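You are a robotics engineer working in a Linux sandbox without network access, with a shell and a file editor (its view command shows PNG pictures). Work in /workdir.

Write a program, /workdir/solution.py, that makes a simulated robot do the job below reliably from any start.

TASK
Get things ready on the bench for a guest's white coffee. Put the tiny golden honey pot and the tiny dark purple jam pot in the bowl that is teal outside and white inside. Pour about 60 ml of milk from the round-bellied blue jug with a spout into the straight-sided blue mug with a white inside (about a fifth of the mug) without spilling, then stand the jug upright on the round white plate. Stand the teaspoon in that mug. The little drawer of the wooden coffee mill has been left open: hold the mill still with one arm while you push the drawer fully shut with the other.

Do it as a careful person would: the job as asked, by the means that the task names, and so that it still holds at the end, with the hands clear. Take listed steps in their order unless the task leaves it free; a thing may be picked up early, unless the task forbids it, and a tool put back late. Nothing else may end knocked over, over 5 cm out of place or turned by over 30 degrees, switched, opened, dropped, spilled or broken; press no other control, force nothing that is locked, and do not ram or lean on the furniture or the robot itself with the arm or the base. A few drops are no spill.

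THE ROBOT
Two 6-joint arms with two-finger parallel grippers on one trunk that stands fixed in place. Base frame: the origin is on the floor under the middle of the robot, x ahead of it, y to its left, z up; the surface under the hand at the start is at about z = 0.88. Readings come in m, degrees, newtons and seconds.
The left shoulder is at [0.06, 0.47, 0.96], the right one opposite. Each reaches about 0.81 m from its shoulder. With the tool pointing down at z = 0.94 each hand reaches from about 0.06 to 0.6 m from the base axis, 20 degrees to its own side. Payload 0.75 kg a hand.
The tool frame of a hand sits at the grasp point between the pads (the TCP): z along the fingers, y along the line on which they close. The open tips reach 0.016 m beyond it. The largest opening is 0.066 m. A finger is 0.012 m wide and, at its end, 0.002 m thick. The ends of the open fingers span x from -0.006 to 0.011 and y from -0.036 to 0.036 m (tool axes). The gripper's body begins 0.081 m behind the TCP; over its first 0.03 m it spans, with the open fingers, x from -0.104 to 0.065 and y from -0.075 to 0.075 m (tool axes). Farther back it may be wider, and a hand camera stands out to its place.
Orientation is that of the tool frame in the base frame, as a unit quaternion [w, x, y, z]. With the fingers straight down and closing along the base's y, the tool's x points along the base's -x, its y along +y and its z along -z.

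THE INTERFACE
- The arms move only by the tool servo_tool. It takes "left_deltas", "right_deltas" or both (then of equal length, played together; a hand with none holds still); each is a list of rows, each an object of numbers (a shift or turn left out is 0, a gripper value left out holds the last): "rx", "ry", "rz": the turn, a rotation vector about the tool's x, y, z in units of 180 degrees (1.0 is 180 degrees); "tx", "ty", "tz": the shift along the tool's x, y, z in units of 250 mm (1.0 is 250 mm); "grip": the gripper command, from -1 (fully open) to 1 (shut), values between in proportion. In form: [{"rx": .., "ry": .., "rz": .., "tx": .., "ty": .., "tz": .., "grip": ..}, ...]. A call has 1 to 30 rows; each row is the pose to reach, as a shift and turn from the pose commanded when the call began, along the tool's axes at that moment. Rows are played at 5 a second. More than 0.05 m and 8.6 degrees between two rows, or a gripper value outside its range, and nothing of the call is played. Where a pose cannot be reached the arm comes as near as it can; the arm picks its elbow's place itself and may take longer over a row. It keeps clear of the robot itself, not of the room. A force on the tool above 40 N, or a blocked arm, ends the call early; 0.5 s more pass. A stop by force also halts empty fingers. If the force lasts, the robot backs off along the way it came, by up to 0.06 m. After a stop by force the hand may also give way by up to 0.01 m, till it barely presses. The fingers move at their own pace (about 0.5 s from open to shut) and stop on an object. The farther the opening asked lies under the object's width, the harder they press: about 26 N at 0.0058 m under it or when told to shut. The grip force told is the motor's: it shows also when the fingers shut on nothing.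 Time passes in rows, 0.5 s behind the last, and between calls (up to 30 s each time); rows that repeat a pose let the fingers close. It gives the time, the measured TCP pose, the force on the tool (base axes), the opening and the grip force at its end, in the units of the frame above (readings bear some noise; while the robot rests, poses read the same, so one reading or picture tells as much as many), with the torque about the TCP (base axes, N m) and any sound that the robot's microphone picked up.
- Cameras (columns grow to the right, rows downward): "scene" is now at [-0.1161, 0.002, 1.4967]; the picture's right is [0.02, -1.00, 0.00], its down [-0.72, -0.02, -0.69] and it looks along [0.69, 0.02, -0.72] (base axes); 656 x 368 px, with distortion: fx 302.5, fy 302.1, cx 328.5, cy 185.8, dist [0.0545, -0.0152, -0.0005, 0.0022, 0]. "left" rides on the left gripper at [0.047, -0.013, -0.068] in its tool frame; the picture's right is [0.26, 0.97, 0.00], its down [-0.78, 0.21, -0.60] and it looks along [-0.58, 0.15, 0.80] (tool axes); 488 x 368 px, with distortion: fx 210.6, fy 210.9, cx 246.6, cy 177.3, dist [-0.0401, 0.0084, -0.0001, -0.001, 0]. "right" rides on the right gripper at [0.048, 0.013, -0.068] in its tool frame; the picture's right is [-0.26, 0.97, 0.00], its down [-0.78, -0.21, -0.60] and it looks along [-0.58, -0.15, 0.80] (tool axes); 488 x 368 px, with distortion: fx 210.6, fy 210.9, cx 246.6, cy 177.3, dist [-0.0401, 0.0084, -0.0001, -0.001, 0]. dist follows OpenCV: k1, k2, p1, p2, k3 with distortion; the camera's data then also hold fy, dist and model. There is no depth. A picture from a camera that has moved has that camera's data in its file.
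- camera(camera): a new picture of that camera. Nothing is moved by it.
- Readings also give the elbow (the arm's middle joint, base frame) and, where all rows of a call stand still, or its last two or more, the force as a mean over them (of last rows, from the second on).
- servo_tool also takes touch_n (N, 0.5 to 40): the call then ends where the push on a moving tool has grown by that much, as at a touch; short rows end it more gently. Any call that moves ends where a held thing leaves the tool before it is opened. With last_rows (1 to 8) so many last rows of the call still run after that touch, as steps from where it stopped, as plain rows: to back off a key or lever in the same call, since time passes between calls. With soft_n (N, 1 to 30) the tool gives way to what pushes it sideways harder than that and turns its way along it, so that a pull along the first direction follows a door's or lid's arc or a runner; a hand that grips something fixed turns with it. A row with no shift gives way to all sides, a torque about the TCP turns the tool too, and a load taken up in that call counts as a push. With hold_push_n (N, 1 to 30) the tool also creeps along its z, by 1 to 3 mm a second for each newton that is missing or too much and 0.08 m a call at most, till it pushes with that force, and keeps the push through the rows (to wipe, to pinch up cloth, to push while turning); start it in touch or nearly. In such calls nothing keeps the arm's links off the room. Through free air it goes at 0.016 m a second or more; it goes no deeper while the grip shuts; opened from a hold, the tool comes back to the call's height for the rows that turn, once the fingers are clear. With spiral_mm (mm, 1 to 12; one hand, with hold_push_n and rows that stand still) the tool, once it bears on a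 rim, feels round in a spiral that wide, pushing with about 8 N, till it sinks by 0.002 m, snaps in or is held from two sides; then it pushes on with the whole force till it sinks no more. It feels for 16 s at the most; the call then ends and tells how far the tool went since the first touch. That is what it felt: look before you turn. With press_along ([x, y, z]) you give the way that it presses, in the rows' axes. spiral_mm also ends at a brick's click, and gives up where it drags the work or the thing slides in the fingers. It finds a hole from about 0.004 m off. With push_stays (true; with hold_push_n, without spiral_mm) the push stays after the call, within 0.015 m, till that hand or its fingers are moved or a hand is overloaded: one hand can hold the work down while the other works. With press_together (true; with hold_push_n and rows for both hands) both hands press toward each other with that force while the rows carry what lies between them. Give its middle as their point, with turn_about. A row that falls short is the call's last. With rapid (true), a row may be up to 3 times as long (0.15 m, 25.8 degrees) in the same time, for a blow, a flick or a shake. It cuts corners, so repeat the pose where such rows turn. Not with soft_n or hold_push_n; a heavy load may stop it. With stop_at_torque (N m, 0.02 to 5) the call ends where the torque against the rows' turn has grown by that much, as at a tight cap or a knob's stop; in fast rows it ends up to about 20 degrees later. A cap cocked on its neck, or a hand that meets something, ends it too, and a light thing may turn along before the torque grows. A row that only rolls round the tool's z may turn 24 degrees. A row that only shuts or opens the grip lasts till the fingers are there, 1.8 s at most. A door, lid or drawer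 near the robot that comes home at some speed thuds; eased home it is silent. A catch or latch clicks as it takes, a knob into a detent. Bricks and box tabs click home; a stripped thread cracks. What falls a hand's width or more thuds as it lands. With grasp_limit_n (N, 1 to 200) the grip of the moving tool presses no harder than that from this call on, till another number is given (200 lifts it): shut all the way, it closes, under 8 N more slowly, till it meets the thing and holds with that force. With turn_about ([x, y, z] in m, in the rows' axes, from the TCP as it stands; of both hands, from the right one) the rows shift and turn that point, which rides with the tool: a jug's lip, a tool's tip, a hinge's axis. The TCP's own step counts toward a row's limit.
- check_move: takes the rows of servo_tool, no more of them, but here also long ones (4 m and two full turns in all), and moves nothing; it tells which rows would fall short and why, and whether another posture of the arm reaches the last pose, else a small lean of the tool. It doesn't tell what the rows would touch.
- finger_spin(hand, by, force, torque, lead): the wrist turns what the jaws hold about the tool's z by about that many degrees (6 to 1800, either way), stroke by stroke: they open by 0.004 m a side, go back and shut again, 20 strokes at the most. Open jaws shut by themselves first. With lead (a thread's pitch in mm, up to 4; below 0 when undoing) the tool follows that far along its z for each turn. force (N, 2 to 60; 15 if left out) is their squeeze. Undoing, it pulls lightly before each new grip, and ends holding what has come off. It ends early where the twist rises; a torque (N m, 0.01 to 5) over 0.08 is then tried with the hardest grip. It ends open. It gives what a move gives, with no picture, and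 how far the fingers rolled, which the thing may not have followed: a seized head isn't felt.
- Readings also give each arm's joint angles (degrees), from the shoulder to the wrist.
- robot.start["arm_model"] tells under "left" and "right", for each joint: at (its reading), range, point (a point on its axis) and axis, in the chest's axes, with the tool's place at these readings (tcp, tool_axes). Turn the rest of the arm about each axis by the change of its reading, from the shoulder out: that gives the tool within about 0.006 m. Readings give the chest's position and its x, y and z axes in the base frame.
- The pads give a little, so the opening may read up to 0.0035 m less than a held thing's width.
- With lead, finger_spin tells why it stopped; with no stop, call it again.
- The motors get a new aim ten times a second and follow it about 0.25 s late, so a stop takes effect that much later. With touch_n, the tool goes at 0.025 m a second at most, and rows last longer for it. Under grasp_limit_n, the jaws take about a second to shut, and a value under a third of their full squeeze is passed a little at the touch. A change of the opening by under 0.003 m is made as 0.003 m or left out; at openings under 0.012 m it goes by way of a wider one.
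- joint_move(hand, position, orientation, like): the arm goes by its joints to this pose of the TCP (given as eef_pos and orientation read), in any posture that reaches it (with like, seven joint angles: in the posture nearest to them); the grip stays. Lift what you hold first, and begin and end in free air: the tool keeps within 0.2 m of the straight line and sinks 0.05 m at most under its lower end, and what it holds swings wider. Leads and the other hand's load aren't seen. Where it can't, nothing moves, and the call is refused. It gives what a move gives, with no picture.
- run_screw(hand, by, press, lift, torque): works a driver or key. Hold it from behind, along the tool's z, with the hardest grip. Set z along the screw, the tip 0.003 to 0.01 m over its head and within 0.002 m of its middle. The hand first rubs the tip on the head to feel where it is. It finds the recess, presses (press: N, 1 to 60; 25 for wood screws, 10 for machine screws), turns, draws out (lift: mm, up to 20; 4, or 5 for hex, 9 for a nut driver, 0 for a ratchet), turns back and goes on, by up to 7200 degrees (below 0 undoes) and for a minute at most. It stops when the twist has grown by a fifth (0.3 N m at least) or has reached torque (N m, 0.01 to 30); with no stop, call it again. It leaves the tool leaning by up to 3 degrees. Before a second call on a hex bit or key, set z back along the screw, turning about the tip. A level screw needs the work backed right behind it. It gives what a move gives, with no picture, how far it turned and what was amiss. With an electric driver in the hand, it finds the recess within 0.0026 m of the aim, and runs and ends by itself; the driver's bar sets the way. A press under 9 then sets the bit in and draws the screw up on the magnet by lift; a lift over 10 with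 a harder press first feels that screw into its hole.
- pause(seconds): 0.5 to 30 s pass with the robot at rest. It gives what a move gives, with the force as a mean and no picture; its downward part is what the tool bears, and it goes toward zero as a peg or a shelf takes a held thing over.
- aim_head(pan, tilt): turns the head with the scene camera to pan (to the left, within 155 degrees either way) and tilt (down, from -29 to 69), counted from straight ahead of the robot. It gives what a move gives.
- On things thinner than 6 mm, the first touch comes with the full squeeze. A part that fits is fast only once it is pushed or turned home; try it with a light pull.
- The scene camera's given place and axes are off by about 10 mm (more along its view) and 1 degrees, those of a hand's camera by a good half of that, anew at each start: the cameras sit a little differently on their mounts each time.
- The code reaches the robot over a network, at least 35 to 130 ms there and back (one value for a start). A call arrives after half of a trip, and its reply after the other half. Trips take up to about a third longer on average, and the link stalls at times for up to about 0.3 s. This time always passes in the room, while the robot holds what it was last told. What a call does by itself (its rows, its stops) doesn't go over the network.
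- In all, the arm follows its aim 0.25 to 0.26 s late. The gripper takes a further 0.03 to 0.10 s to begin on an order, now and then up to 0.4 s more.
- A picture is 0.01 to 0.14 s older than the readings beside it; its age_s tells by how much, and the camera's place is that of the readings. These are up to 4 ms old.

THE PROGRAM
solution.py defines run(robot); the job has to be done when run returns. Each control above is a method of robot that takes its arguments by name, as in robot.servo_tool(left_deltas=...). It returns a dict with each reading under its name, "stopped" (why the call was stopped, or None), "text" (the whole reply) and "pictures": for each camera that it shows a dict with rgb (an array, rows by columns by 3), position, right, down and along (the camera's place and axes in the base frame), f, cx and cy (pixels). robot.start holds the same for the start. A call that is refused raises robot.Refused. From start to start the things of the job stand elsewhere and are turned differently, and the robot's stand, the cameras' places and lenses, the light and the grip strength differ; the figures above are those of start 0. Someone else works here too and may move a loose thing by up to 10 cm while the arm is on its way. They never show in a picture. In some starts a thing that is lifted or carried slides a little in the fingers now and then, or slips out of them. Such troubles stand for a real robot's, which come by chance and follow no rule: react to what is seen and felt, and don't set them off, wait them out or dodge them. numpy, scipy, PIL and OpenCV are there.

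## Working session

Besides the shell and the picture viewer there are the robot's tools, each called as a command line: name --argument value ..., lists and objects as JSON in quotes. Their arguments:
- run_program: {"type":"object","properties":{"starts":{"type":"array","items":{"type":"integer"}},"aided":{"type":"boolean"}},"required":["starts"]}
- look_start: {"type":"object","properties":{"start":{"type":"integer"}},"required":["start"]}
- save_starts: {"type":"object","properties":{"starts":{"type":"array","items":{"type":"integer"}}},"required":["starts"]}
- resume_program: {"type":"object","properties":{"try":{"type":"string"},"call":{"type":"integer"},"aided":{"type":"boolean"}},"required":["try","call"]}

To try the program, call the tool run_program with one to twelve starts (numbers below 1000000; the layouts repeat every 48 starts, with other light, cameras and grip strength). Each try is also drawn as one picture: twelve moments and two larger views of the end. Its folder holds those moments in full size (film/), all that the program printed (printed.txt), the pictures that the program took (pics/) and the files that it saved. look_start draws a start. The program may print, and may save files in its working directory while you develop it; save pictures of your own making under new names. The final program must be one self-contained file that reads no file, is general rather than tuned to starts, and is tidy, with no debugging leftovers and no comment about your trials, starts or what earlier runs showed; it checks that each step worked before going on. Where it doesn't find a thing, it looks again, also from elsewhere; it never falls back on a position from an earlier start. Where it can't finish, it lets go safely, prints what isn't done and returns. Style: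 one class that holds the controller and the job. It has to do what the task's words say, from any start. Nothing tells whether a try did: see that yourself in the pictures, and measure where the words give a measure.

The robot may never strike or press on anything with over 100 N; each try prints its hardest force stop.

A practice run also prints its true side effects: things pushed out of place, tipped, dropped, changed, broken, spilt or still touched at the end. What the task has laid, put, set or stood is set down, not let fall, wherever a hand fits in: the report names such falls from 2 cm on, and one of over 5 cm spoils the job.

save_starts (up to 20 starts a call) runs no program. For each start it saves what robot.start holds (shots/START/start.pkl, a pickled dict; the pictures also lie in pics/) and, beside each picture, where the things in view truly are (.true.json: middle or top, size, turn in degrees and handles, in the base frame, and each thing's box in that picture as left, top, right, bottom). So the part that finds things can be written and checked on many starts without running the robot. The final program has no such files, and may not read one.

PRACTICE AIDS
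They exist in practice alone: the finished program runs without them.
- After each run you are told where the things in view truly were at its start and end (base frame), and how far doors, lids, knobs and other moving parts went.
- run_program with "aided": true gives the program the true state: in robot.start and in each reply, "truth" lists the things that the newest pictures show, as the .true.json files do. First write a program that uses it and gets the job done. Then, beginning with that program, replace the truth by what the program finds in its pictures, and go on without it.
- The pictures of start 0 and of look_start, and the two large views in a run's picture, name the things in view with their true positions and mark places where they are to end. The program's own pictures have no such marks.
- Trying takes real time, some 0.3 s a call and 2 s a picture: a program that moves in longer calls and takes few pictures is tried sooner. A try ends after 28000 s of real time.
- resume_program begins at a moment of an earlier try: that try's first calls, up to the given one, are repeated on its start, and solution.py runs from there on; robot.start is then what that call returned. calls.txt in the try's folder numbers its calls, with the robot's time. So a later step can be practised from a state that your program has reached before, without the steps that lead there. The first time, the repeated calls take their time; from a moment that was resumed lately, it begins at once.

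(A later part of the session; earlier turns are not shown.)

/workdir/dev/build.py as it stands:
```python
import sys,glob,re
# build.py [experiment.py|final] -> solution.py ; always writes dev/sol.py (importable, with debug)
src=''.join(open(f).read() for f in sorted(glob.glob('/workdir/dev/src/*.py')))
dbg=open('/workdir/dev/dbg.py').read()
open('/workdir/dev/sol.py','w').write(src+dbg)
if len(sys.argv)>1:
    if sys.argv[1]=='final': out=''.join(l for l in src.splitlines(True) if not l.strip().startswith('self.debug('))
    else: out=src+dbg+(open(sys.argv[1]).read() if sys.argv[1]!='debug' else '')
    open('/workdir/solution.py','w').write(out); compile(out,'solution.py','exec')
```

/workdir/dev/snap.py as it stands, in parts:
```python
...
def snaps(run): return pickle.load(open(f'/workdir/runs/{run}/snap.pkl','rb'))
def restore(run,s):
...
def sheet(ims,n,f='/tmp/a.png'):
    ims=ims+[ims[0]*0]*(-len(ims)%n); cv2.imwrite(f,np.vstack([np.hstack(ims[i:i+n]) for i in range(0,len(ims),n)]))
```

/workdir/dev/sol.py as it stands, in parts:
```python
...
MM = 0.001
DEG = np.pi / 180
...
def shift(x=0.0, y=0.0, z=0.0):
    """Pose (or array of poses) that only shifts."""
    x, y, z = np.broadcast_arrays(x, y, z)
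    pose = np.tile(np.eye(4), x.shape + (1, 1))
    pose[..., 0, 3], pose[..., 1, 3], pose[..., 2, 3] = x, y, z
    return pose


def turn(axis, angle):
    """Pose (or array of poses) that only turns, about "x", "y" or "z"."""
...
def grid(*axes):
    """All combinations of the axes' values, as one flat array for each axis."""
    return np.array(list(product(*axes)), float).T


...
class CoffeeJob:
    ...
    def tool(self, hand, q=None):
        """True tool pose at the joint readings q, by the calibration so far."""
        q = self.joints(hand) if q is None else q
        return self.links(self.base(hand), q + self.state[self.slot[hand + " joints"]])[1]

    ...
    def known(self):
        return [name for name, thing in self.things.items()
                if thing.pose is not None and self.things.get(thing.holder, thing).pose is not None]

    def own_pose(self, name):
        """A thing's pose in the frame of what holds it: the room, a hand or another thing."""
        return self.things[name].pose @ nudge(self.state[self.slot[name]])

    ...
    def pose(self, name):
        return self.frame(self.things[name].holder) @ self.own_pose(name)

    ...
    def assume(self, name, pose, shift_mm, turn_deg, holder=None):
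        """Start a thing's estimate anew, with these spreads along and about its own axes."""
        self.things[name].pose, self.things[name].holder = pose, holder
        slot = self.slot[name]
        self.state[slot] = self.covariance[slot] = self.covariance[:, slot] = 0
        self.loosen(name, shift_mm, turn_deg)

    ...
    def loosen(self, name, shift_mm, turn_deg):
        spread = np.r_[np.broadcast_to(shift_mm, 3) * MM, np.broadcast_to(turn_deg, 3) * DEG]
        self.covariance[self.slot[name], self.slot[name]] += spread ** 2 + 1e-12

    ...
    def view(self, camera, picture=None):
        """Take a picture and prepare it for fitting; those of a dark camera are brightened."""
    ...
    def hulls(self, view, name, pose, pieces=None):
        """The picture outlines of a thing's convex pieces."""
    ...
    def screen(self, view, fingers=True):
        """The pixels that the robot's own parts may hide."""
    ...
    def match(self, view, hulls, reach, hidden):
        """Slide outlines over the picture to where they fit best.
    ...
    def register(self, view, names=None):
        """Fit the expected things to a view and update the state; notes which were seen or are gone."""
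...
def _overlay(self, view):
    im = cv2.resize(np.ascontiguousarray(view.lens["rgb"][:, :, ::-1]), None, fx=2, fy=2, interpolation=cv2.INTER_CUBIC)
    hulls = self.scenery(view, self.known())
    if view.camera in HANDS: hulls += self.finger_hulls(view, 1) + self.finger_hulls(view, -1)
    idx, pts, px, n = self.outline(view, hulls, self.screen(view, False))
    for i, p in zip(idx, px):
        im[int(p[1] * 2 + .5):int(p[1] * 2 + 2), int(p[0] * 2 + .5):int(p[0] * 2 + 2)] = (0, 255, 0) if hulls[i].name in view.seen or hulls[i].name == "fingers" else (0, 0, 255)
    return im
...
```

```bash
cd /workdir/runs/047_start225; grep -v "^    settle" log.txt | cut -c1-170 | tail -22; cat ../../dev/src/c_vision.py
```

```text
      #1 joint r n=0 t=73.6 p=[0.2776, -0.0625, 0.9674] w=0.0061 g=29.8 F=[4.0, 8.3, -4.1] q=[69, 14, 93, -19, 62, -113] 
SHOW rec 73.6 [0.2776, -0.0625, 0.9674] 0.0061 None rigid 1 (2, array([23.8,  3.1, 25.9]))
      #2 servo r n=9 t=76.2 p=[0.2834, -0.1578, 1.0197] w=0.0099 g=30.5 F=[7.7, 17.4, -2.3] q=[65, 1, 99, -21, 75, -96] 
SHOW there 76.2 [0.2834, -0.1578, 1.0197] 0.0099 None rigid 1 (31, array([-2. , -1. , 46.3]))
SHOW pause 78.4 [0.2831, -0.1588, 1.0197] 0.0099 None rigid 1 (31, array([-2. , -1.5, 46.6]))
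      #3 servo r n=8 t=80.7 p=[0.2757, -0.1548, 1.0553] w=0.0092 g=30.0 F=[-9.1, -12.6, -12.5] q=[56, 2, 89, 0, 85, -109] 
SHOW tilted 80.7 [0.2757, -0.1548, 1.0553] 0.0092 None rigid 20 (51, array([ 0.3, -0.5, 45.3]))
    # ------------------------------------------------------------------ pictures

    def colour_maps(self, camera, rgb):
        """How much each pixel is of each colour, judged against the colour of the bench."""
        logs = np.log(cv2.GaussianBlur(rgb.astype(np.float32), (0, 0), 0.7) + 4)
        tone = np.dstack([logs[..., 0] - logs[..., 1], logs[..., 2] - logs[..., 1], logs[..., 1]])
        bench = self.bench_colour.get(camera, np.array([0.33, -0.54, 4.7]))
        some = tone[::4, ::4].reshape(-1, 3)
        for window in (1,) if camera in self.bench_colour else (2, 1.5, 1):
            alike = (np.abs(some - bench) < (0.07 * window, 0.13 * window, 0.7)).all(1)
            if alike.mean() > 0.05:
                bench = np.median(some[alike], 0)
        self.bench_colour.setdefault(camera, bench)
        red, blue, light = cv2.split(tone - bench.astype(np.float32))
        maps = {"blue": ramp(blue - np.clip(-1.6 * red, 0, 0.55), 0.08, 0.22) * ramp(red, 0.2, 0.08),
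                "teal": ramp(red, -0.33, -0.45) * ramp(blue, 0.75, 0.6) * ramp(blue, 0, 0.15),
                "gold": ramp(blue + 0.7 * np.maximum(red, 0), -0.12, -0.32) * ramp(red, -0.3, -0.15)}
        maps["white"] = (ramp(blue, 0.16, 0.3) * ramp(red, -0.05, -0.15) * ramp(light, -1.0, -0.6)
                         * (1 - maps["blue"]) * (1 - maps["teal"]))
        maps["wood"] = ramp(red, 0.1, 0.2) * (1 - maps["gold"])
        maps["purple"] = maps["wood"] * ramp(blue, -0.25, 0) * ramp(light, -0.6, -0.9)
        maps["dark"] = ramp(light, -0.6, -1.1) * ramp(red, 0.3, 0.15) * ramp(blue, 0.85, 0.7)
        maps["bench"] = ramp(np.abs(red + 0.5 * blue), 0.14, 0.07) * ramp(np.abs(blue - 0.05), 0.33, 0.2)
        small = cv2.medianBlur(np.ascontiguousarray(rgb[::2, ::2]), 11 if camera == "scene" else 41)
        odd = logs - np.log(cv2.resize(small, rgb.shape[1::-1]).astype(np.float32) + 4)
        odd = np.hypot(2.5 * np.maximum(odd[..., 2] - odd[..., 0], 0), np.maximum(np.abs(odd[..., 1]) - 0.2, 0))
        sharp = np.hypot(*np.gradient(cv2.GaussianBlur(logs, (0, 0), 0.8), axis=(0, 1))).max(2)
        sharp = cv2.morphologyEx(ramp(sharp, 0.03, 0.07), cv2.MORPH_CLOSE, cv2.getStructuringElement(cv2.MORPH_ELLIPSE, (13, 13)))
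        maps["steel"] = np.maximum(ramp(odd, 0.2, 0.55), 1 - maps["bench"]) * cv2.erode(sharp, None)
        return maps

    def view(self, camera, picture=None):
        """Take a picture and prepare it for fitting; those of a dark camera are brightened."""
        if picture is None:
            picture = self.robot.camera(camera=camera)["pictures"][camera]
        given = np.eye(4)
        given[:3] = np.array([picture[key] for key in ("right", "down", "along", "position")]).T
        given[:3, :3] = Rotation.from_matrix(given[:3, :3]).as_matrix()
        if camera in HANDS:
            q = self.joints(camera)
            given = self.mount[camera] = np.linalg.inv(self.read_tool(camera, q)) @ given
            travel = min(1.0, np.abs(q - self.last_view.get(camera, q)).max() / (20 * DEG) + 0.2)
            self.loosen(camera + " base", 0.7 * travel, 0.1 * travel)
            self.last_view[camera] = q
        levels = picture["rgb"] + np.float32(14)
        gain = self.gain.setdefault(camera, max(1.0, 150 / np.percentile(levels[..., 0], 85)))
        rgb = np.uint8(np.clip(gain * levels - 13.5, 0, 255))
        view = Record(camera=camera, given=given, lens=picture, size=rgb.shape[:2],
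                      maps=self.colour_maps(camera, rgb),
                      shade=np.sqrt(cv2.GaussianBlur(rgb.astype(np.float32), (0, 0), 0.6) + 2) / 4)
        self.aim(view)
        self.calibrate(view)
        return view

    def camera_pose(self, view):
        pose = view.given @ nudge(self.state[self.slot[view.camera]])
        return self.tool(view.camera) @ pose if view.camera in HANDS else pose

    def aim(self, view):
        """Bring a view's camera pose up to date with the calibration."""
        view.pose = self.camera_pose(view)
        view.back = np.linalg.inv(view.pose)

    @staticmethod
    def project(view, points):
        x, y, z = moved(view.back, points).T
        x, y = x / np.maximum(z, 0.01), y / np.maximum(z, 0.01)
        lens = view.lens
        k1, k2, p1, p2 = lens.get("dist", np.zeros(4))[:4]
        square = np.minimum(x * x + y * y, 3)
        gain = 1 + k1 * square + k2 * square ** 2 + 2 * (p1 * y + p2 * x)
        return np.c_[lens["cx"] + lens["f"] * (x * gain + p2 * square),
                     lens["cy"] + lens.get("fy", lens["f"]) * (y * gain + p1 * square)]

    @staticmethod
    def sample(image, pixels):
        pixels = pixels.astype(np.float32)
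        return cv2.remap(image, pixels[..., 0], pixels[..., 1], cv2.INTER_LINEAR)

    def hulls(self, view, name, pose, pieces=None):
        """The picture outlines of a thing's convex pieces."""
        result, eye = [], (view.pose - pose)[:3, 3] @ pose[:3, :3]
        for colour, points in self.things[name].pieces if pieces is None else pieces:
            edge_on = np.ptp(points[:, 2]) == 0 and eye[2] - points[0, 2] < 0.2 * np.hypot(*eye[:2])
            points = moved(pose, points)
            if edge_on or moved(view.back, points)[:, 2].min() < 0.012:
                colour = "any"
            pixels = self.project(view, points)
            corners = cv2.convexHull(pixels.astype(np.float32), returnPoints=False)[:, 0]
            pixels = pixels[corners]
            if (pixels.max(0) > 0).all() and (pixels.min(0) < view.size[::-1]).all():
                if moved(view.back, points)[:, 2].max() > 0.02:
                    result.append(Record(name=name, colour=colour, points=points[corners], pixels=pixels))
        return result

    def finger_hulls(self, view, side):
        """The outlines of a finger in its own hand's camera: the tip, and the rest as a screen."""
        tip = [[-2.3, 0, 16], [7.5, 0, 16], [7.5, 1, 16], [-2.3, 1, 16]]
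        middle = [[-8.3, 0, -15], [10, 0, -15], [14.4, 12.7, -15], [-8, 12.7, -15]]
        root = [[-18, -1, -55], [16, -1, -55], [27, 32, -55], [-18, 32, -55]]
        pieces = [(colour, (np.array(points) * MM + (0, self.width(view.camera) / 2, 0)) * (1, side, 1))
                  for colour, points in (("dark", tip + middle), ("any", middle + root))]
        return self.hulls(view, "fingers", self.tool(view.camera), pieces)

    @staticmethod
    def paint(hulls, size, origin=0.0, scale=1.0):
        labels = np.full(size, -1, np.int16)
        for i, hull in enumerate(hulls):
            cv2.fillConvexPoly(labels, np.int32((hull.pixels - origin) * scale * 8), i, shift=3)
        return labels

    def screen(self, view, fingers=True):
        """The pixels that the robot's own parts may hide."""
        hidden = np.zeros(view.size, np.uint8)
        for hand in HANDS:
            if hand != view.camera:
                centres, radii = self.arm_balls(hand, self.joints(hand), self.width(hand))
                depths = moved(view.back, centres)[:, 2]
                for pixel, depth, radius in zip(self.project(view, centres), depths, radii):
                    if depth > 0.04:
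                        cv2.circle(hidden, tuple(map(int, pixel)), int(view.lens["f"] * (1.15 * radius + 0.003) / depth), 1, -1)
            elif fingers:
                own = self.paint(self.finger_hulls(view, 1) + self.finger_hulls(view, -1), view.size)
                hidden |= cv2.dilate(np.uint8(own >= 0), np.ones((9, 9)))
        return hidden > 0

    def range_to(self, view, name, pose):
        """A thing's distance from the camera, for the order of drawing; flat things go first."""
        if name == "drawer":
            pose = pose @ shift(y=-0.05)
        far = np.linalg.norm(pose[:2, 3] - view.pose[:2, 3])
        under = {"plate": 1.0, "bowl": 0.06, "spoon": 0.05}.get(name, 0.0)
        return -1.0 if self.things[name].holder in HANDS else far + under

    def scenery(self, view, names):
        """The outlines of these things from far to near, each with its range."""
        hulls = []
        for name in names:
            pose = self.pose(name)
            for hull in self.hulls(view, name, pose):
                hull.range = self.range_to(view, name, pose)
                hulls.append(hull)
        return sorted(hulls, key=lambda hull: -hull.range)

    def ranges(self, view, names):
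        """For each pixel, the range of the nearest of these things."""
        hulls = self.scenery(view, names)
        return np.array([hull.range for hull in hulls] + [9.0], np.float32)[self.paint(hulls, view.size)]

    def match(self, view, hulls, reach, hidden):
        """Slide outlines over the picture to where they fit best.

        Gives the step in pixels, a score up to 1, the share and the pixels in sight, and the pixels explained.
        """
        coloured = [hull for hull in hulls if hull.colour != "any"]
        nothing = Record(step=np.zeros(2), score=0.0, share=0.0, area=0.0, explained=0.0)
        if not coloured:
            return nothing
        pixels = np.concatenate([hull.pixels for hull in coloured])
        low, high = np.maximum(pixels.min(0), -150), np.minimum(pixels.max(0), np.add(view.size[::-1], 150))
        area = min(np.prod(high - low), 2 * sum(cv2.contourArea(np.float32(hull.pixels)) for hull in coloured))
        scale = min(1.0, 36 / np.sqrt(area + 1))
        origin, size, pad = low - 5 / scale, np.int32((high - low) * scale + 11), int(np.ceil(reach * scale))
        colours = np.array([hull.colour for hull in hulls] + ["none"])[self.paint(hulls, size[::-1], origin, scale)]
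        body = (colours != "none") & (colours != "any")
        if not body.any():
            return nothing
        window = np.c_[np.eye(2) * scale, pad - origin * scale]

        def cut(image):
            return cv2.warpAffine(image, window, tuple(size + 2 * pad))

        def total(image, mask):
            return cv2.matchTemplate(image, np.float32(mask), cv2.TM_CCORR)

        clear = cut(np.uint8(~hidden)).astype(np.float32)
        score, weights, explained = 0.0, 0.0, 0.0
        for colour in np.unique(colours[body]):
            inside = colours == colour
            around = (cv2.dilate(np.uint8(inside), np.ones((7, 7))) > 0) & ~inside & (colours != "any")
            amount = cut(view.maps[colour]) * clear
            found, visible = total(amount, inside), total(clear, inside)
            stray = (total(amount, around) + 0.03 * around.sum()) / (total(clear, around) + 0.06 * around.sum() + 1e-3)
            weight = inside.sum() ** 0.25
            score += weight * (found / (visible + 0.05 * inside.sum()) - stray)
            weights += weight
            explained += 2.5 * found - visible
        best = np.unravel_index(np.argmax(score), score.shape)
        in_sight = total(clear, body)[best]
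        return Record(step=(np.array(best[::-1]) - pad) / scale, score=1.1 * score[best] / weights,
                      share=in_sight / body.sum(), area=in_sight / scale ** 2, explained=explained[best] / scale ** 2)

    def outline(self, view, hulls, hidden):
        """Points along the visible colour borders: hull, place in the room, pixel and normal."""
        labels = self.paint(hulls, view.size)
        colours = np.unique([hull.colour for hull in hulls] + ["none"], return_inverse=True)[1]
        rows = [np.zeros((0, 8))]
        for i, hull in enumerate(hulls):
            if hull.colour == "any":
                continue
            sides = np.roll(hull.pixels, -1, 0) - hull.pixels
            lengths = np.hypot(*sides.T) + 1e-9
            marks = np.r_[0, np.cumsum(lengths)]
            along = np.arange(1.5, marks[-1], 3.0)
            side = np.searchsorted(marks, along) - 1
            share = ((along - marks[side]) / lengths[side])[:, None]
            pixels = hull.pixels[side] + sides[side] * share
            normals = sides[side][:, ::-1] * (1, -1) / lengths[side, None]
            points = hull.points[side] * (1 - share) + np.roll(hull.points, -1, 0)[side] * share
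            found = np.c_[np.full(len(side), i), points, pixels, normals]
            found = found[((pixels > 4) & (pixels < np.add(view.size[::-1], -5))).all(1)]
            inner, outer = (tuple(np.int32(found[:, 4:6] + found[:, 6:] * step + 0.5).T[::-1]) for step in (-1, 1.6))
            rows.append(found[(colours[labels[inner]] == colours[i]) & (colours[labels[outer]] != colours[i])
                              & (labels[outer] < i) & ~hidden[outer]])
        rows = np.concatenate(rows)
        return rows[:, 0].astype(int), rows[:, 1:4], rows[:, 4:6], rows[:, 6:]

    def edges(self, view, colours, pixels, normals, reach):
        """Along each normal, the nearby edge where the colour ends, and the trust in it."""
        steps = np.arange(-reach - 3, reach + 3.1, 0.5)
        lines = pixels[:, None] + normals[:, None] * steps[:, None]
        shade = sum(self.sample(view.shade, lines + side * normals[:, None, ::-1] * (1, -1)) for side in (-1, 0, 1)) / 3
        slope = np.linalg.norm(shade[:, 8:-4] - shade[:, 4:-8], axis=2)
        amount = np.zeros(lines.shape[:2])
        for colour in np.unique(colours):
            amount[colours == colour] = self.sample(view.maps[colour], lines[colours == colour])
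        sums = np.cumsum(amount, 1)
        drop = (sums[:, 5:-7] - sums[:, :-12] - sums[:, 12:] + sums[:, 7:-5]) / 5
        steps, rows = steps[6:-6], np.arange(len(pixels))
        merit = np.minimum(slope, 1.5) * np.clip(drop + 0.15, 0, 0.7) * np.exp(-0.8 * (steps / reach) ** 2)
        best = np.clip(merit.argmax(1), 1, len(steps) - 2)
        for _ in range(2):
            best = np.clip(best + np.argmax([slope[rows, best + k] for k in (-1, 0, 1)], 0) - 1, 1, len(steps) - 2)
        before, peak, after = (slope[rows, best + k] for k in (-1, 0, 1))
        offset = steps[best] + 0.25 * np.clip((before - after) / np.minimum(before - 2 * peak + after, -1e-6), -1, 1)
        return pixels + normals * offset[:, None], ramp(peak, 0.15, 0.5) * ramp(drop[rows, best], 0.02, 0.35)

    def slopes(self, view, names, points, normals):
        """How far points of things move along their picture normals with each entry of the state."""
        here = self.project(view, points)
        push = np.stack([((self.project(view, points + step * 1e-5) - here) * normals).sum(1) for step in np.eye(3)], 1) / 1e-5
        push = np.c_[push, np.cross(points, push)]
        result = -push @ self.sensitivity(lambda: self.camera_pose(view), self.blocks_of(view.camera))
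        for name in np.unique(names):
            if name == "fingers":
                own = self.sensitivity(lambda: self.tool(view.camera), self.blocks_of(view.camera))
            else:
                own = self.sensitivity(lambda: self.pose(name), self.blocks_of(name))
            result[names == name] += push[names == name] @ own
        return result

    def correct(self, view, prior, slopes, misses, weights, tolerance):
        """Robust Kalman step from the prior state; gives the new covariance and what is still missed."""
        misses = misses + slopes @ (self.state - prior)
        step = self.state - prior
        for width in (4, 2, 1.3, 1, 1):
            trust = weights / (1 + ((misses - slopes @ step) / (tolerance * width)) ** 2)
            gain = np.eye(len(prior)) + self.covariance @ (slopes.T @ (slopes * trust[:, None]))
            step = np.linalg.solve(gain, self.covariance @ (slopes.T @ (trust * misses)))
        self.state = prior + step
        self.aim(view)
        return np.linalg.solve(gain, self.covariance), misses - slopes @ step

    def spot(self, view, names):
        """Match things near where they are expected: their marks in the picture, and those that are gone."""
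        hidden = self.screen(view, fingers="fingers" not in names)
        ranges = self.ranges(view, self.known())
        marks, gone = [], []
        for name in names:
            if name == "fingers":
                groups = [(self.finger_hulls(view, side), hidden) for side in (1, -1)]
            else:
                hulls = self.scenery(view, ["mill", "drawer"] if name == "mill" else [name])
                groups = [(hulls, hidden | (ranges < min(hull.range for hull in hulls) - 1e-4))] if hulls else []
            for hulls, covered in groups:
                if not hulls:
                    continue
                point = np.mean([hull.points.mean(0) for hull in hulls[:1 if name == "fingers" else None]], 0)
                slopes = self.slopes(view, np.array([name] * 2), np.array([point] * 2), np.eye(2))
                reach = np.clip(3 * np.sqrt(np.diag(slopes @ self.covariance @ slopes.T).max()) + 3, 5, 50)
                fit = self.match(view, hulls, reach, covered)
                if (fit.share > 0.3 or fit.area > 5000) and fit.score > 0.38:
                    size = np.ptp(np.concatenate([hull.pixels for hull in hulls]), axis=0).min()
                    marks.append(Record(name=name, slopes=slopes, step=fit.step, score=fit.score,
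                                        spread=(1.5 + 0.03 * min(size, 150)) / fit.share))
                elif fit.share > 0.6 and fit.score < 0.25:
                    gone.append(name)
                self.debug("spot", view, name, fit.step.round(), round(fit.score, 2), round(fit.share, 2), round(reach))
        return marks, gone

    def fit(self, view, marks, prior):
        """Move the state from the prior to the marks and on to the edges; gives its covariance and how well things fit."""
        self.state = prior.copy()
        spread = np.repeat([mark.spread for mark in marks], 2)
        self.correct(view, prior, np.concatenate([mark.slopes for mark in marks]),
                     np.concatenate([mark.step for mark in marks]), spread ** -2, 2 * spread)
        spotted = [mark.name for mark in marks]
        spotted += ["drawer"] * ("mill" in spotted)
        hidden = self.screen(view, fingers="fingers" not in spotted)
        for reach in (8, 4, 3):
            if "fingers" in spotted:
                hulls = self.finger_hulls(view, 1) + self.finger_hulls(view, -1)
            else:
                hulls = self.scenery(view, [name for name in self.known() if name not in view.gone])
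            for hull in hulls:
                hull.colour = hull.colour if hull.name in spotted else "any"
            index, points, pixels, normals = self.outline(view, hulls, hidden)
            if len(index) < 8:
                self.state = prior
                return self.covariance, {}
            owners, colours = (np.array([getattr(hull, key) for hull in hulls])[index] for key in ("name", "colour"))
            found, trust = self.edges(view, colours, pixels, normals, reach)
            noise = np.hypot(0.4, 0.4 * MM * view.lens["f"] / moved(view.back, points)[:, 2])
            names, group, counts = np.unique(owners, return_inverse=True, return_counts=True)
            weights = trust * np.minimum(0.5, 14 / counts[group]) / noise ** 2
            covariance, left = self.correct(view, prior, self.slopes(view, owners, points, normals),
                                            ((found - self.project(view, points)) * normals).sum(1),
                                            weights, noise * (0.5 + reach / 4))
        shares = np.bincount(group, (trust > 0.2) & (np.abs(left) < 2 * noise + 0.5)) / counts
        return (covariance + covariance.T) / 2, dict(zip(names[counts > 8].tolist(), shares[counts > 8]))

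    def register(self, view, names=None):
        """Fit the expected things to a view and update the state; notes which were seen or are gone."""
        if names is None:
            names = [name for name in self.known() if self.things[name].holder in (None,) + HANDS]
        prior = self.state.copy()
        self.aim(view)
        marks, view.gone = self.spot(view, names)
        view.seen = {}
        while marks:
            covariance, seen = self.fit(view, marks, prior)
            misfits = [mark for mark in marks if seen.get(mark.name, 1) < np.clip(1 - mark.score, 0.2, 0.35)]
            if not misfits:
                self.covariance, view.seen = covariance, seen
                break
            worst = min(misfits, key=lambda mark: mark.score)
            marks, self.state = [mark for mark in marks if mark is not worst], prior
            view.gone.append(worst.name)
        self.aim(view)
        self.debug("register", view)
        return view

    def calibrate(self, view):
        """Find where a hand's camera sits from its open fingers, unless that is known or they fit badly."""
        if view.camera in self.uncalibrated and self.width(view.camera) > 0.9 * OPEN:
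            state, covariance = self.state.copy(), self.covariance.copy()
            if self.register(view, ["fingers"]).seen.get("fingers", 0) > 0.75:
                self.uncalibrated.remove(view.camera)
            else:
                self.state, self.covariance = state, covariance
                self.aim(view)

    def others(self, name):
        return [other for other in self.known() if name not in (other, self.things[other].holder)]

    def misleading(self, view, name):
        """The pixels that tell nothing about a thing: the robot's, and those of things that look alike."""
        self.aim(view)
        alike = [other for other in self.others(name) if name == "spoon" or {name, other} == {"jug", "mug"}]
        return self.screen(view) | (cv2.dilate(np.uint8(self.ranges(view, alike) < 9), np.ones((5, 5))) > 0)

    def trial(self, views, name):
        """A function that matches a standing thing to the views at a place and heading, and tells how it fits."""
        thing = self.things[name]
        pieces = thing.pieces[:6] if name == "mill" else thing.pieces
        if name == "mill":
            pieces = [("wood", moved(self.own_pose("drawer"), self.things["drawer"].pieces[0][1]))] + pieces
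        covers = [(self.misleading(view, name), self.ranges(view, self.others(name))) for view in views]

        def attempt(place, angle, reach):
            pose = shift(place[0], place[1], BENCH) @ turn("z", angle)
            corners = moved(shift(place[0], place[1], BENCH + thing.blob[1] * MM), np.eye(3) * (MM, MM, 0))
            sums = np.array([0, 0, 0, 0, 1e-6])
            for view, (hidden, ranges) in zip(views, covers):
                here = self.project(view, corners)
                per_metre = (here[:2] - here[2]).T / MM
                size = np.linalg.norm(per_metre) / 1.4 + 1
                fit = self.match(view, self.hulls(view, name, pose, pieces), min(reach * size, 60),
                                 hidden | (ranges < self.range_to(view, name, pose)))
                step = np.clip(np.linalg.lstsq(per_metre, fit.step, rcond=None)[0], -2 * reach, 2 * reach)
                weight = fit.share ** 2 * min(size / 400, 1.5)
                sums += weight * np.r_[step, fit.score, 0, 1]
                sums[3] += fit.explained / (size * thing.blob[2] * MM) ** 2
            score = sums[2] / (sums[4] + 0.15)
            return Record(place=place[:2] + sums[:2] / sums[4], angle=angle, score=score, explained=sums[3],
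                          merit=sums[2] if name == "spoon" else score + 0.3 * sums[3])

        return attempt

    def stand(self, name, place, angle, doubt_mm=20):
        """Take a thing to be standing on the bench about there."""
        self.assume(name, shift(place[0], place[1], BENCH) @ turn("z", angle), (doubt_mm, doubt_mm, 0.2),
                    (0.05, 0.05, 12 if self.things[name].turns > 1 else 0))

    def set_drawer(self, gap):
        self.assume("drawer", shift(y=-gap), (0, 2, 0), 0, holder="mill")

    def drawer_gap(self):
        return -self.own_pose("drawer")[1, 3]

    def measure_drawer(self, views):
        """Find the gap by which the drawer stands open, as the one that explains the views best."""
        mill, gaps, merits = self.pose("mill"), np.arange(0, DRAWER_TRAVEL, 0.003), []
        for gap in gaps:
            self.set_drawer(gap)
            merits.append(self.trial(views, "mill")(mill[:2, 3], heading_of(mill), 0).explained)
        self.debug("drawer", (np.array(merits) - max(merits)).round(2))
        self.set_drawer(gaps[np.argmax(merits)] + 0.003)
        for view in views:
            self.register(view, ["mill"])

    def blobs(self, views, name):
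        """The likeliest places on the bench for a thing, by patches of its colour in the views."""
        colour, height, radius = self.things[name].blob
        xs, ys = np.arange(0.14, 0.72, 0.005), np.arange(-0.6, 0.62, 0.005)
        places = np.c_[grid(xs, ys).T, np.full(len(xs) * len(ys), BENCH + height * MM)]
        strength, weights = 0.0, 0.3
        for view in views:
            clear = np.float32(~self.misleading(view, name))
            pixels = self.project(view, places).reshape(len(xs), len(ys), 2)
            amount, bench = (self.sample(view.maps[key] * clear, pixels) for key in (colour, "bench"))
            patch = cv2.GaussianBlur(amount, (0, 0), radius / 9) - cv2.GaussianBlur(amount, (0, 0), radius / 4)
            strength += patch * (cv2.GaussianBlur(bench, (0, 0), 7) ** 2 if radius < 30 else 1)
            weights += cv2.GaussianBlur(self.sample(clear, pixels), (0, 0), 2)
        strength /= weights
        peaks = ((strength >= cv2.dilate(strength, np.ones((7, 7)))) & (strength > 0.003)).ravel()
        places = places[peaks][np.argsort(-strength.ravel()[peaks])]
        return places[self.distance(places * (1, 1, 0) + (0, 0, BENCH + 0.012), self.others(name), clutter=False) > 0.008]

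    def search(self, views, name):
        """Look for a thing standing anywhere on the bench; tells whether it was found."""
        thing, attempt, fits = self.things[name], self.trial(views, name), []
        for place in self.blobs(views, name)[:12 if thing.turns == 1 else 7]:
            angles = np.arange(0, thing.turns, 2) * 2 * np.pi / thing.turns
            fit = max((attempt(place, angle, 0.008 + 0.4 * thing.blob[2] * MM) for angle in angles), key=lambda f: f.merit)
            angles = fit.angle + np.arange(-3, 4) * np.pi / thing.turns if thing.turns > 1 else angles
            fits.append(max((attempt(fit.place, angle, 0.006) for angle in angles), key=lambda f: f.merit))
            self.debug("candidate", name, round(fits[-1].score, 2), round(fits[-1].merit, 2), fits[-1].place.round(3), round(fits[-1].angle / DEG))
        best = max(fits, key=lambda f: f.score, default=None)
        if best is None or best.score < thing.sure:
            return False
        self.stand(name, best.place, best.angle)
        return True

    def orient(self, views, name):
        """Try all headings of a fitted thing on the views, and fit it anew if another is better."""
        pose, attempt = self.pose(name), self.trial(views, name)
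        angles = heading_of(pose) + np.arange(36) * 10 * DEG
        merits = np.array([attempt(pose[:2, 3], angle, 0).explained for angle in angles])
        self.debug("orient", name, round(angles[0] / DEG), (merits - merits[0]).round(2))
        if merits.max() > merits[0] + 0.05:
            self.stand(name, pose[:2, 3], angles[merits.argmax()], 6)
            for view in views:
                self.register(view, [name])

    def locate(self, views):
        """Find whatever is unknown or has moved, in a view of the head and views of the hands."""
        for name in self.register(views[0]).gone:
            self.things[name].pose = None
        lost = [name for name, thing in self.things.items() if thing.pose is None and thing.blob]
        large = [name for name in lost if self.things[name].blob[2] > 30]
        if "mill" in lost:
            self.set_drawer(0.75 * DRAWER_TRAVEL)
        for names, usable in ((large, views[:1]), (lost, views)):
            found = [name for name in names if self.things[name].pose is None and self.search(usable, name)]
            self.register(views[0], found)
            for view in views[1:]:
                self.register(view)
            for name in set(found) & set(large):
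                if self.things[name].turns > 1:
                    self.orient(views, name)
        if "mill" in self.known():
            self.measure_drawer(views)
```

```bash
cd /workdir/dev; cat snap.py; cat src/b_state.py; ls ../runs/047_start225 ../runs/047_start225/pics; grep -h " right .*jug\| right .*GONE" ../runs/044_start2*/log.txt | grep -o "jug:[0-9.]*" | sort | uniq -c | head -30
```

```text
# exact replay of a recorded register call: J,view,names = restore(run, snap)
import sol,pickle,glob,os,sys,re
from sol import *
sol.SAVE[0]=False; sol.VERBOSE.clear()
import json
IDX={}
def snaps(run): return pickle.load(open(f'/workdir/runs/{run}/snap.pkl','rb'))
def restore(run,s):
    J=CoffeeJob(Record(start=s['now'])); J.uncalibrated=set(); J.bench_colour=dict(s['bench']); J.gain=dict(s.get('gain',dict(scene=1,left=1,right=1)))
    if run not in IDX: IDX[run]=[(f,json.load(open(f))) for f in sorted(glob.glob(f'/workdir/runs/{run}/pics/*.json'))]
    L=s['lens']; same=[(f,j) for f,j in IDX[run] if s['camera'] in f and np.allclose(j['position'],L['position'],atol=1e-4) and np.allclose(j['along'],L['along'],atol=1e-3) and j.get('age_s')==L.get('age_s')]
    fs=[min(same,key=lambda a:abs(int(os.path.basename(a[0]).split('_')[0])-1.15*s['n']))[0][:-4]+'png']
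    p=dict(s['lens'],rgb=np.ascontiguousarray(cv2.imread(fs[-1])[:,:,::-1]))
    v=J.view(s['camera'],p); v.given=s['given']
    J.state=s['state'].copy(); J.covariance=s['covariance'].astype(float)
    for n,(pose,h) in s['things'].items(): J.things[n].pose,J.things[n].holder=pose,h
    J.aim(v); v.seen={}
    return J,v,s['names']
def crop(J,v,name,S=300,z=2.,pt=None,key=None):
    c=J.project(v,(J.pose(name)[:3,3] if pt is None else pt)[None])[0]; M=np.c_[np.eye(2)*z,S/2-c*z]
    src=v.lens['rgb'][:,:,::-1] if key is None else cv2.cvtColor(np.uint8(v.maps[key]*255*~J.screen(v)),cv2.COLOR_GRAY2BGR)
    im=cv2.warpAffine(src,M,(S,S),flags=cv2.INTER_CUBIC)
    for h in J.hulls(v,name,J.pose(name)): cv2.polylines(im,[np.int32((h.pixels-c)*z+S/2)],True,(0,255,0) if name in v.seen else (0,0,255),1)
    return im
def sheet(ims,n,f='/tmp/a.png'):
    ims=ims+[ims[0]*0]*(-len(ims)%n); cv2.imwrite(f,np.vstack([np.hstack(ims[i:i+n]) for i in range(0,len(ims),n)]))
class CoffeeJob:
    """The controller and the job."""

    def __init__(self, robot):
        self.robot = robot
        self.now = robot.start
        self.random = np.random.default_rng(0)
        self.things = thing_models()
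        self.clutter = None
        self.bench_front = np.inf
        self.gain = {}
        self.bench_colour = {}
        self.mount = {}
        self.last_view = {}
        self.uncalibrated = set(HANDS)
        self.doubted = set()
        self.missed = {}
        self.troubled = False
        self.command = {}
        self.opening = {hand: OPEN for hand in HANDS}
        self.least_width = {}
        self.rising = {hand: np.ones(6, bool) for hand in HANDS}
        self.trim = {hand: np.zeros((2, 6)) for hand in HANDS}
        self.stretched = 43 * DEG
        self.poured = Record(ml=0.0, last=0.0, tilt=46 * DEG)

        def spread(shift_mm, turn_deg):
            return np.r_[np.broadcast_to(shift_mm, 3) * MM, np.broadcast_to(turn_deg, 3) * DEG]

        blocks = {"scene": spread((6, 6, 12), 0.8)}
        for hand in HANDS:
            blocks[hand] = spread((4.5, 4.5, 7), 0.5)
            blocks[hand + " base"] = spread(2.5, 0.5)
            blocks[hand + " joints"] = np.array([0.8, 0.7, 0.8, 2.5, 1.8, 1.5]) * DEG
        for name, thing in self.things.items():
            blocks[name] = spread(1, 1)
            thing.pose, thing.holder = None, None
        self.slot = {name: np.arange(6 * i, 6 * i + 6) for i, name in enumerate(blocks)}
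        self.state = np.zeros(6 * len(blocks))
        self.covariance = np.diag(np.concatenate(list(blocks.values())) ** 2)

    # ------------------------------------------------------------------ kinematics and state

    def joints(self, hand):
        return np.delete(self.now[hand + "_joint angles"], 2) * DEG * SENSE[hand]

    def width(self, hand):
        return self.now[hand + "_width"]

    @staticmethod
    def links(base, q):
        """Elbow frame and tool pose of an arm that stands on a base pose."""
        elbow = base @ turn("z", q[..., 0]) @ turn("y", q[..., 1] + ELBOW_SET) @ shift(z=UPPER_ARM)
        elbow = elbow @ turn("y", q[..., 2] - ELBOW_SET)
        wrist = elbow @ shift(z=FOREARM) @ turn("z", q[..., 3]) @ turn("y", q[..., 4])
        return elbow, wrist @ turn("z", q[..., 5]) @ shift(z=HAND)

    def read_tool(self, hand, q):
        """Tool pose as the robot itself reckons it."""
        return self.links(shift(*SHOULDER[hand]), q)[1]

    def base(self, hand):
        return shift(*SHOULDER[hand]) @ nudge(self.state[self.slot[hand + " base"]])

    def tool(self, hand, q=None):
        """True tool pose at the joint readings q, by the calibration so far."""
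        q = self.joints(hand) if q is None else q
        return self.links(self.base(hand), q + self.state[self.slot[hand + " joints"]])[1]

    def solve(self, hand, poses):
        """Joint readings that give true tool poses; NaN where the arm doesn't reach."""
        local = np.linalg.inv(self.base(hand)) @ poses
        x, y, z = np.moveaxis((local @ shift(z=-HAND))[..., :3, 3], -1, 0)
        square = x * x + y * y + z * z
        bend = np.arccos(np.clip((square - UPPER_ARM ** 2 - FOREARM ** 2) / (2 * UPPER_ARM * FOREARM), -1, 1))
        lift = np.arctan2(np.hypot(x, y), z) - np.arctan2(FOREARM * np.sin(bend), UPPER_ARM + FOREARM * np.cos(bend))
        waist = np.arctan2(y, x)
        wrist = turn("y", -lift - bend) @ turn("z", -waist) @ local
        q = np.stack([waist, lift - ELBOW_SET, bend + ELBOW_SET,
                      np.arctan2(wrist[..., 1, 2], wrist[..., 0, 2]),
                      np.arccos(np.clip(wrist[..., 2, 2], -1, 1)),
                      np.arctan2(wrist[..., 2, 1], -wrist[..., 2, 0])], -1)
        q = q - self.state[self.slot[hand + " joints"]]
        return np.where(((q > JOINT_LOW) & (q < JOINT_HIGH)).all(-1, keepdims=True), q, np.nan)

    def known(self):
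        return [name for name, thing in self.things.items()
                if thing.pose is not None and self.things.get(thing.holder, thing).pose is not None]

    def own_pose(self, name):
        """A thing's pose in the frame of what holds it: the room, a hand or another thing."""
        return self.things[name].pose @ nudge(self.state[self.slot[name]])

    def frame(self, holder):
        return np.eye(4) if holder is None else self.tool(holder) if holder in HANDS else self.pose(holder)

    def pose(self, name):
        return self.frame(self.things[name].holder) @ self.own_pose(name)

    def held(self, hand):
        return next((name for name in self.known() if self.things[name].holder == hand), None)

    def assume(self, name, pose, shift_mm, turn_deg, holder=None):
        """Start a thing's estimate anew, with these spreads along and about its own axes."""
        self.things[name].pose, self.things[name].holder = pose, holder
        slot = self.slot[name]
        self.state[slot] = self.covariance[slot] = self.covariance[:, slot] = 0
        self.loosen(name, shift_mm, turn_deg)

    def forget(self, name):
        self.things[name].pose = self.things[name].holder = None

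    def loosen(self, name, shift_mm, turn_deg):
        spread = np.r_[np.broadcast_to(shift_mm, 3) * MM, np.broadcast_to(turn_deg, 3) * DEG]
        self.covariance[self.slot[name], self.slot[name]] += spread ** 2 + 1e-12

    def sensitivity(self, pose_of, names):
        """How a pose shifts and turns in the room with the named blocks of the state."""
        back = np.linalg.inv(pose_of())
        result = np.zeros((6, len(self.state)))
        for i in np.concatenate([self.slot[name] for name in names]):
            self.state[i] += 1e-6
            step = pose_of() @ back
            self.state[i] -= 1e-6
            result[:, i] = np.r_[step[:3, 3], step[2, 1], step[0, 2], step[1, 0]] / 1e-6
        return result

    def blocks_of(self, name):
        """The blocks of the state on which the pose of a camera or a thing depends."""
        holder = name if name in HANDS else self.things[name].holder if name in self.things else None
        if holder in HANDS:
            return [name, holder + " base", holder + " joints"]
        return [name] if holder is None else [name, holder]

../runs/047_start225:
calls.txt
film
film.png
log.txt
p01.jpg
p02.jpg
p03.jpg
p04.jpg
pics
printed.txt
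solution.py

../runs/047_start225/pics:
082_right.json
082_right.png
084_right.json
084_right.png
086_right.json
086_right.png
089_right.json
089_right.png
091_right.json
091_right.png
      1 jug:0.48
      2 jug:0.52
      1 jug:0.53
      1 jug:0.54
      1 jug:0.56
      1 jug:0.57
      3 jug:0.59
      1 jug:0.63
      2 jug:0.64
      2 jug:0.66
      1 jug:0.67
      1 jug:0.69
      1 jug:0.71
      1 jug:0.72
      3 jug:0.73
      2 jug:0.74
      2 jug:0.75
      4 jug:0.76
      1 jug:0.77
      3 jug:0.78
      1 jug:0.80
      6 jug:0.81
      3 jug:0.82
      3 jug:0.83
      2 jug:0.84
      2 jug:0.85
     12 jug:0.86
     11 jug:0.87
      9 jug:0.88
      2 jug:0.89
```

```bash
cd /workdir/dev; cp -r src src_old_044; cat > t_refit.py <<'EOF'
from snap import *
import time
def refit(self, view, name):
    hand=view.camera; tool, own, hidden = self.tool(hand), self.own_pose(name), self.screen(view)
    def attempt(pose, reach):
        fit = self.match(view, self.hulls(view, name, pose), reach, hidden)
        step = np.r_[fit.step, 0] * (view.back @ pose @ shift(z=0.07))[2, 3] / view.lens["f"]
        return Record(pose=shift(*view.pose[:3, :3] @ step) @ pose, merit=fit.explained, score=fit.score)
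    best = Record(pose=tool @ own)
    for slides, swings, reach in ((np.arange(0, 41, 10), np.arange(-75, 76, 15), 70), ((-6,-3,0,3,6), (-10,-5,0,5,10), 15)):
        slide, swing = grid(np.array(slides) * MM, np.array(swings) * DEG)
        poses = tool @ shift(z=slide) @ turn("y", swing) @ np.linalg.inv(tool) @ best.pose
        fits=[attempt(pose, reach) for pose in poses]
        best = max(fits, key=lambda fit: fit.merit)
    self.assume(name, np.linalg.inv(tool) @ best.pose, 5, 5, hand)
    self.register(view,[name]); self.loosen(name,2,2); self.register(view,[name])
    return best
if __name__=="__main__":
  S=snaps('044_start225'); ims=[]
  def one(J,v,tag):
    own0=J.own_pose('jug'); t=time.process_time(); b=refit(J,v,'jug'); own=J.own_pose('jug')
    c=lambda o:((o@shift(.0196,0,.05))[:3,3]*1e3).round(1)
    print(tag,'cpu',round(time.process_time()-t,2),'score',round(b.score,2),'seen',{k:round(x,2) for k,x in v.seen.items()},'moved',(c(own)-c(own0)).round(1),'coarse',(c(np.linalg.inv(J.tool('right'))@b.pose)-c(own0)).round(1),'turn',(Rotation.from_matrix(own[:3,:3]@own0[:3,:3].T).as_rotvec()/DEG).round(1))
    ims.append(cv2.resize(sol._overlay(J,v),None,fx=.5,fy=.5,interpolation=cv2.INTER_AREA))
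  s35=[s for s in S if s['i']==35][0]
  for run,files,w in (('045_start225',None,.0088),('047_start225',None,.0099)):
    fs=sorted(glob.glob(f'/workdir/runs/{run}/pics/*.png'))
    for f in fs[1::4] if run<'047' else fs[1:]:
        J,v,_=restore('044_start225',s35); J.register(v); J.now=dict(J.now,right_width=w)
        v2=J.view('right',dict(v.lens,rgb=np.ascontiguousarray(cv2.imread(f)[:,:,::-1])))
        for n in J.known():
            if n!='jug': J.things[n].pose=None
        one(J,v2,f[14:])
  for run,i in (('044_start225',36),('021_start138',33),('043_start215',None)):
    S=snaps(run)
    if i is None: i=[s['i'] for s in S if s['things']['jug'][1]=='right' and s['camera']=='right'][-4]
    J,v,_=restore(run,[s for s in S if s['i']==i][0]); one(J,v,run)
  sheet(ims,4)
EOF
python3 build.py debug; cp ../solution.py sol.py; OMP_NUM_THREADS=1 python3 t_refit.py
```

```text
045_start225/pics/082_right.png cpu 0.27 score 0.65 seen {'jug': np.float64(1.0)} moved [ 0.1 -0.1  0. ] coarse [ 1.7  3.7 -1.2] turn [-0.2  0.   0.4]
045_start225/pics/091_right.png cpu 0.27 score 0.69 seen {'jug': np.float64(0.96)} moved [-12.4   0.8  18. ] coarse [-16.4   1.6  18.5] turn [  0.4 -14.6  -0.5]
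045_start225/pics/100_right.png cpu 0.26 score 0.71 seen {'jug': np.float64(0.93)} moved [-12.5   0.4  17.9] coarse [-16.4   1.6  18.5] turn [ -0.2 -14.7   0.4]
045_start225/pics/108_right.png cpu 0.27 score 0.71 seen {'jug': np.float64(0.93)} moved [-12.4   0.7  18.1] coarse [-16.4   1.6  18.5] turn [  0.1 -14.6  -0.2]
045_start225/pics/118_right.png cpu 0.27 score 0.64 seen {'jug': np.float64(0.95)} moved [-12.4   0.7  17.9] coarse [-15.6   2.3  11.5] turn [  0.1 -14.6  -0.2]
047_start225/pics/084_right.png cpu 0.27 score 0.7 seen {'jug': np.float64(1.0)} moved [-0.1 -0.1  0.3] coarse [0.1 0.  4.2] turn [-0.2 -0.1  0.4]
047_start225/pics/086_right.png cpu 0.27 score 0.55 seen {'jug': np.float64(0.99)} moved [-26.4  -4.5  18.9] coarse [-30.9  -4.1  28.9] turn [  5.6 -29.3   1. ]
047_start225/pics/089_right.png cpu 0.27 score 0.49 seen {'jug': np.float64(0.97)} moved [-26.3  -6.   18.9] coarse [-29.9  -5.7  28.2] turn [  2.8 -29.6   4.7]
047_start225/pics/091_right.png cpu 0.27 score 0.45 seen {'jug': np.float64(0.96)} moved [-24.3  -3.3  18.1] coarse [-30.8  -2.9  28.4] turn [  6.3 -30.8   0.4]
044_start225 cpu 0.28 score 0.59 seen {'jug': np.float64(0.47)} moved [-25.1   3.8  11.5] coarse [-23.1   3.2  10.6] turn [ -3.8 -62.3  -1.2]
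021_start138 cpu 0.3 score 0.83 seen {'jug': np.float64(0.6)} moved [-7.6 10.8 36.4] coarse [-5.8 10.2 31.3] turn [-0.8 15.4  1.8]
043_start215 cpu 0.24 score 0.46 seen {} moved [-6.4 -3.7  3.5] coarse [-6.4 -3.7  3.5] turn [-0. -5.  0.]
```

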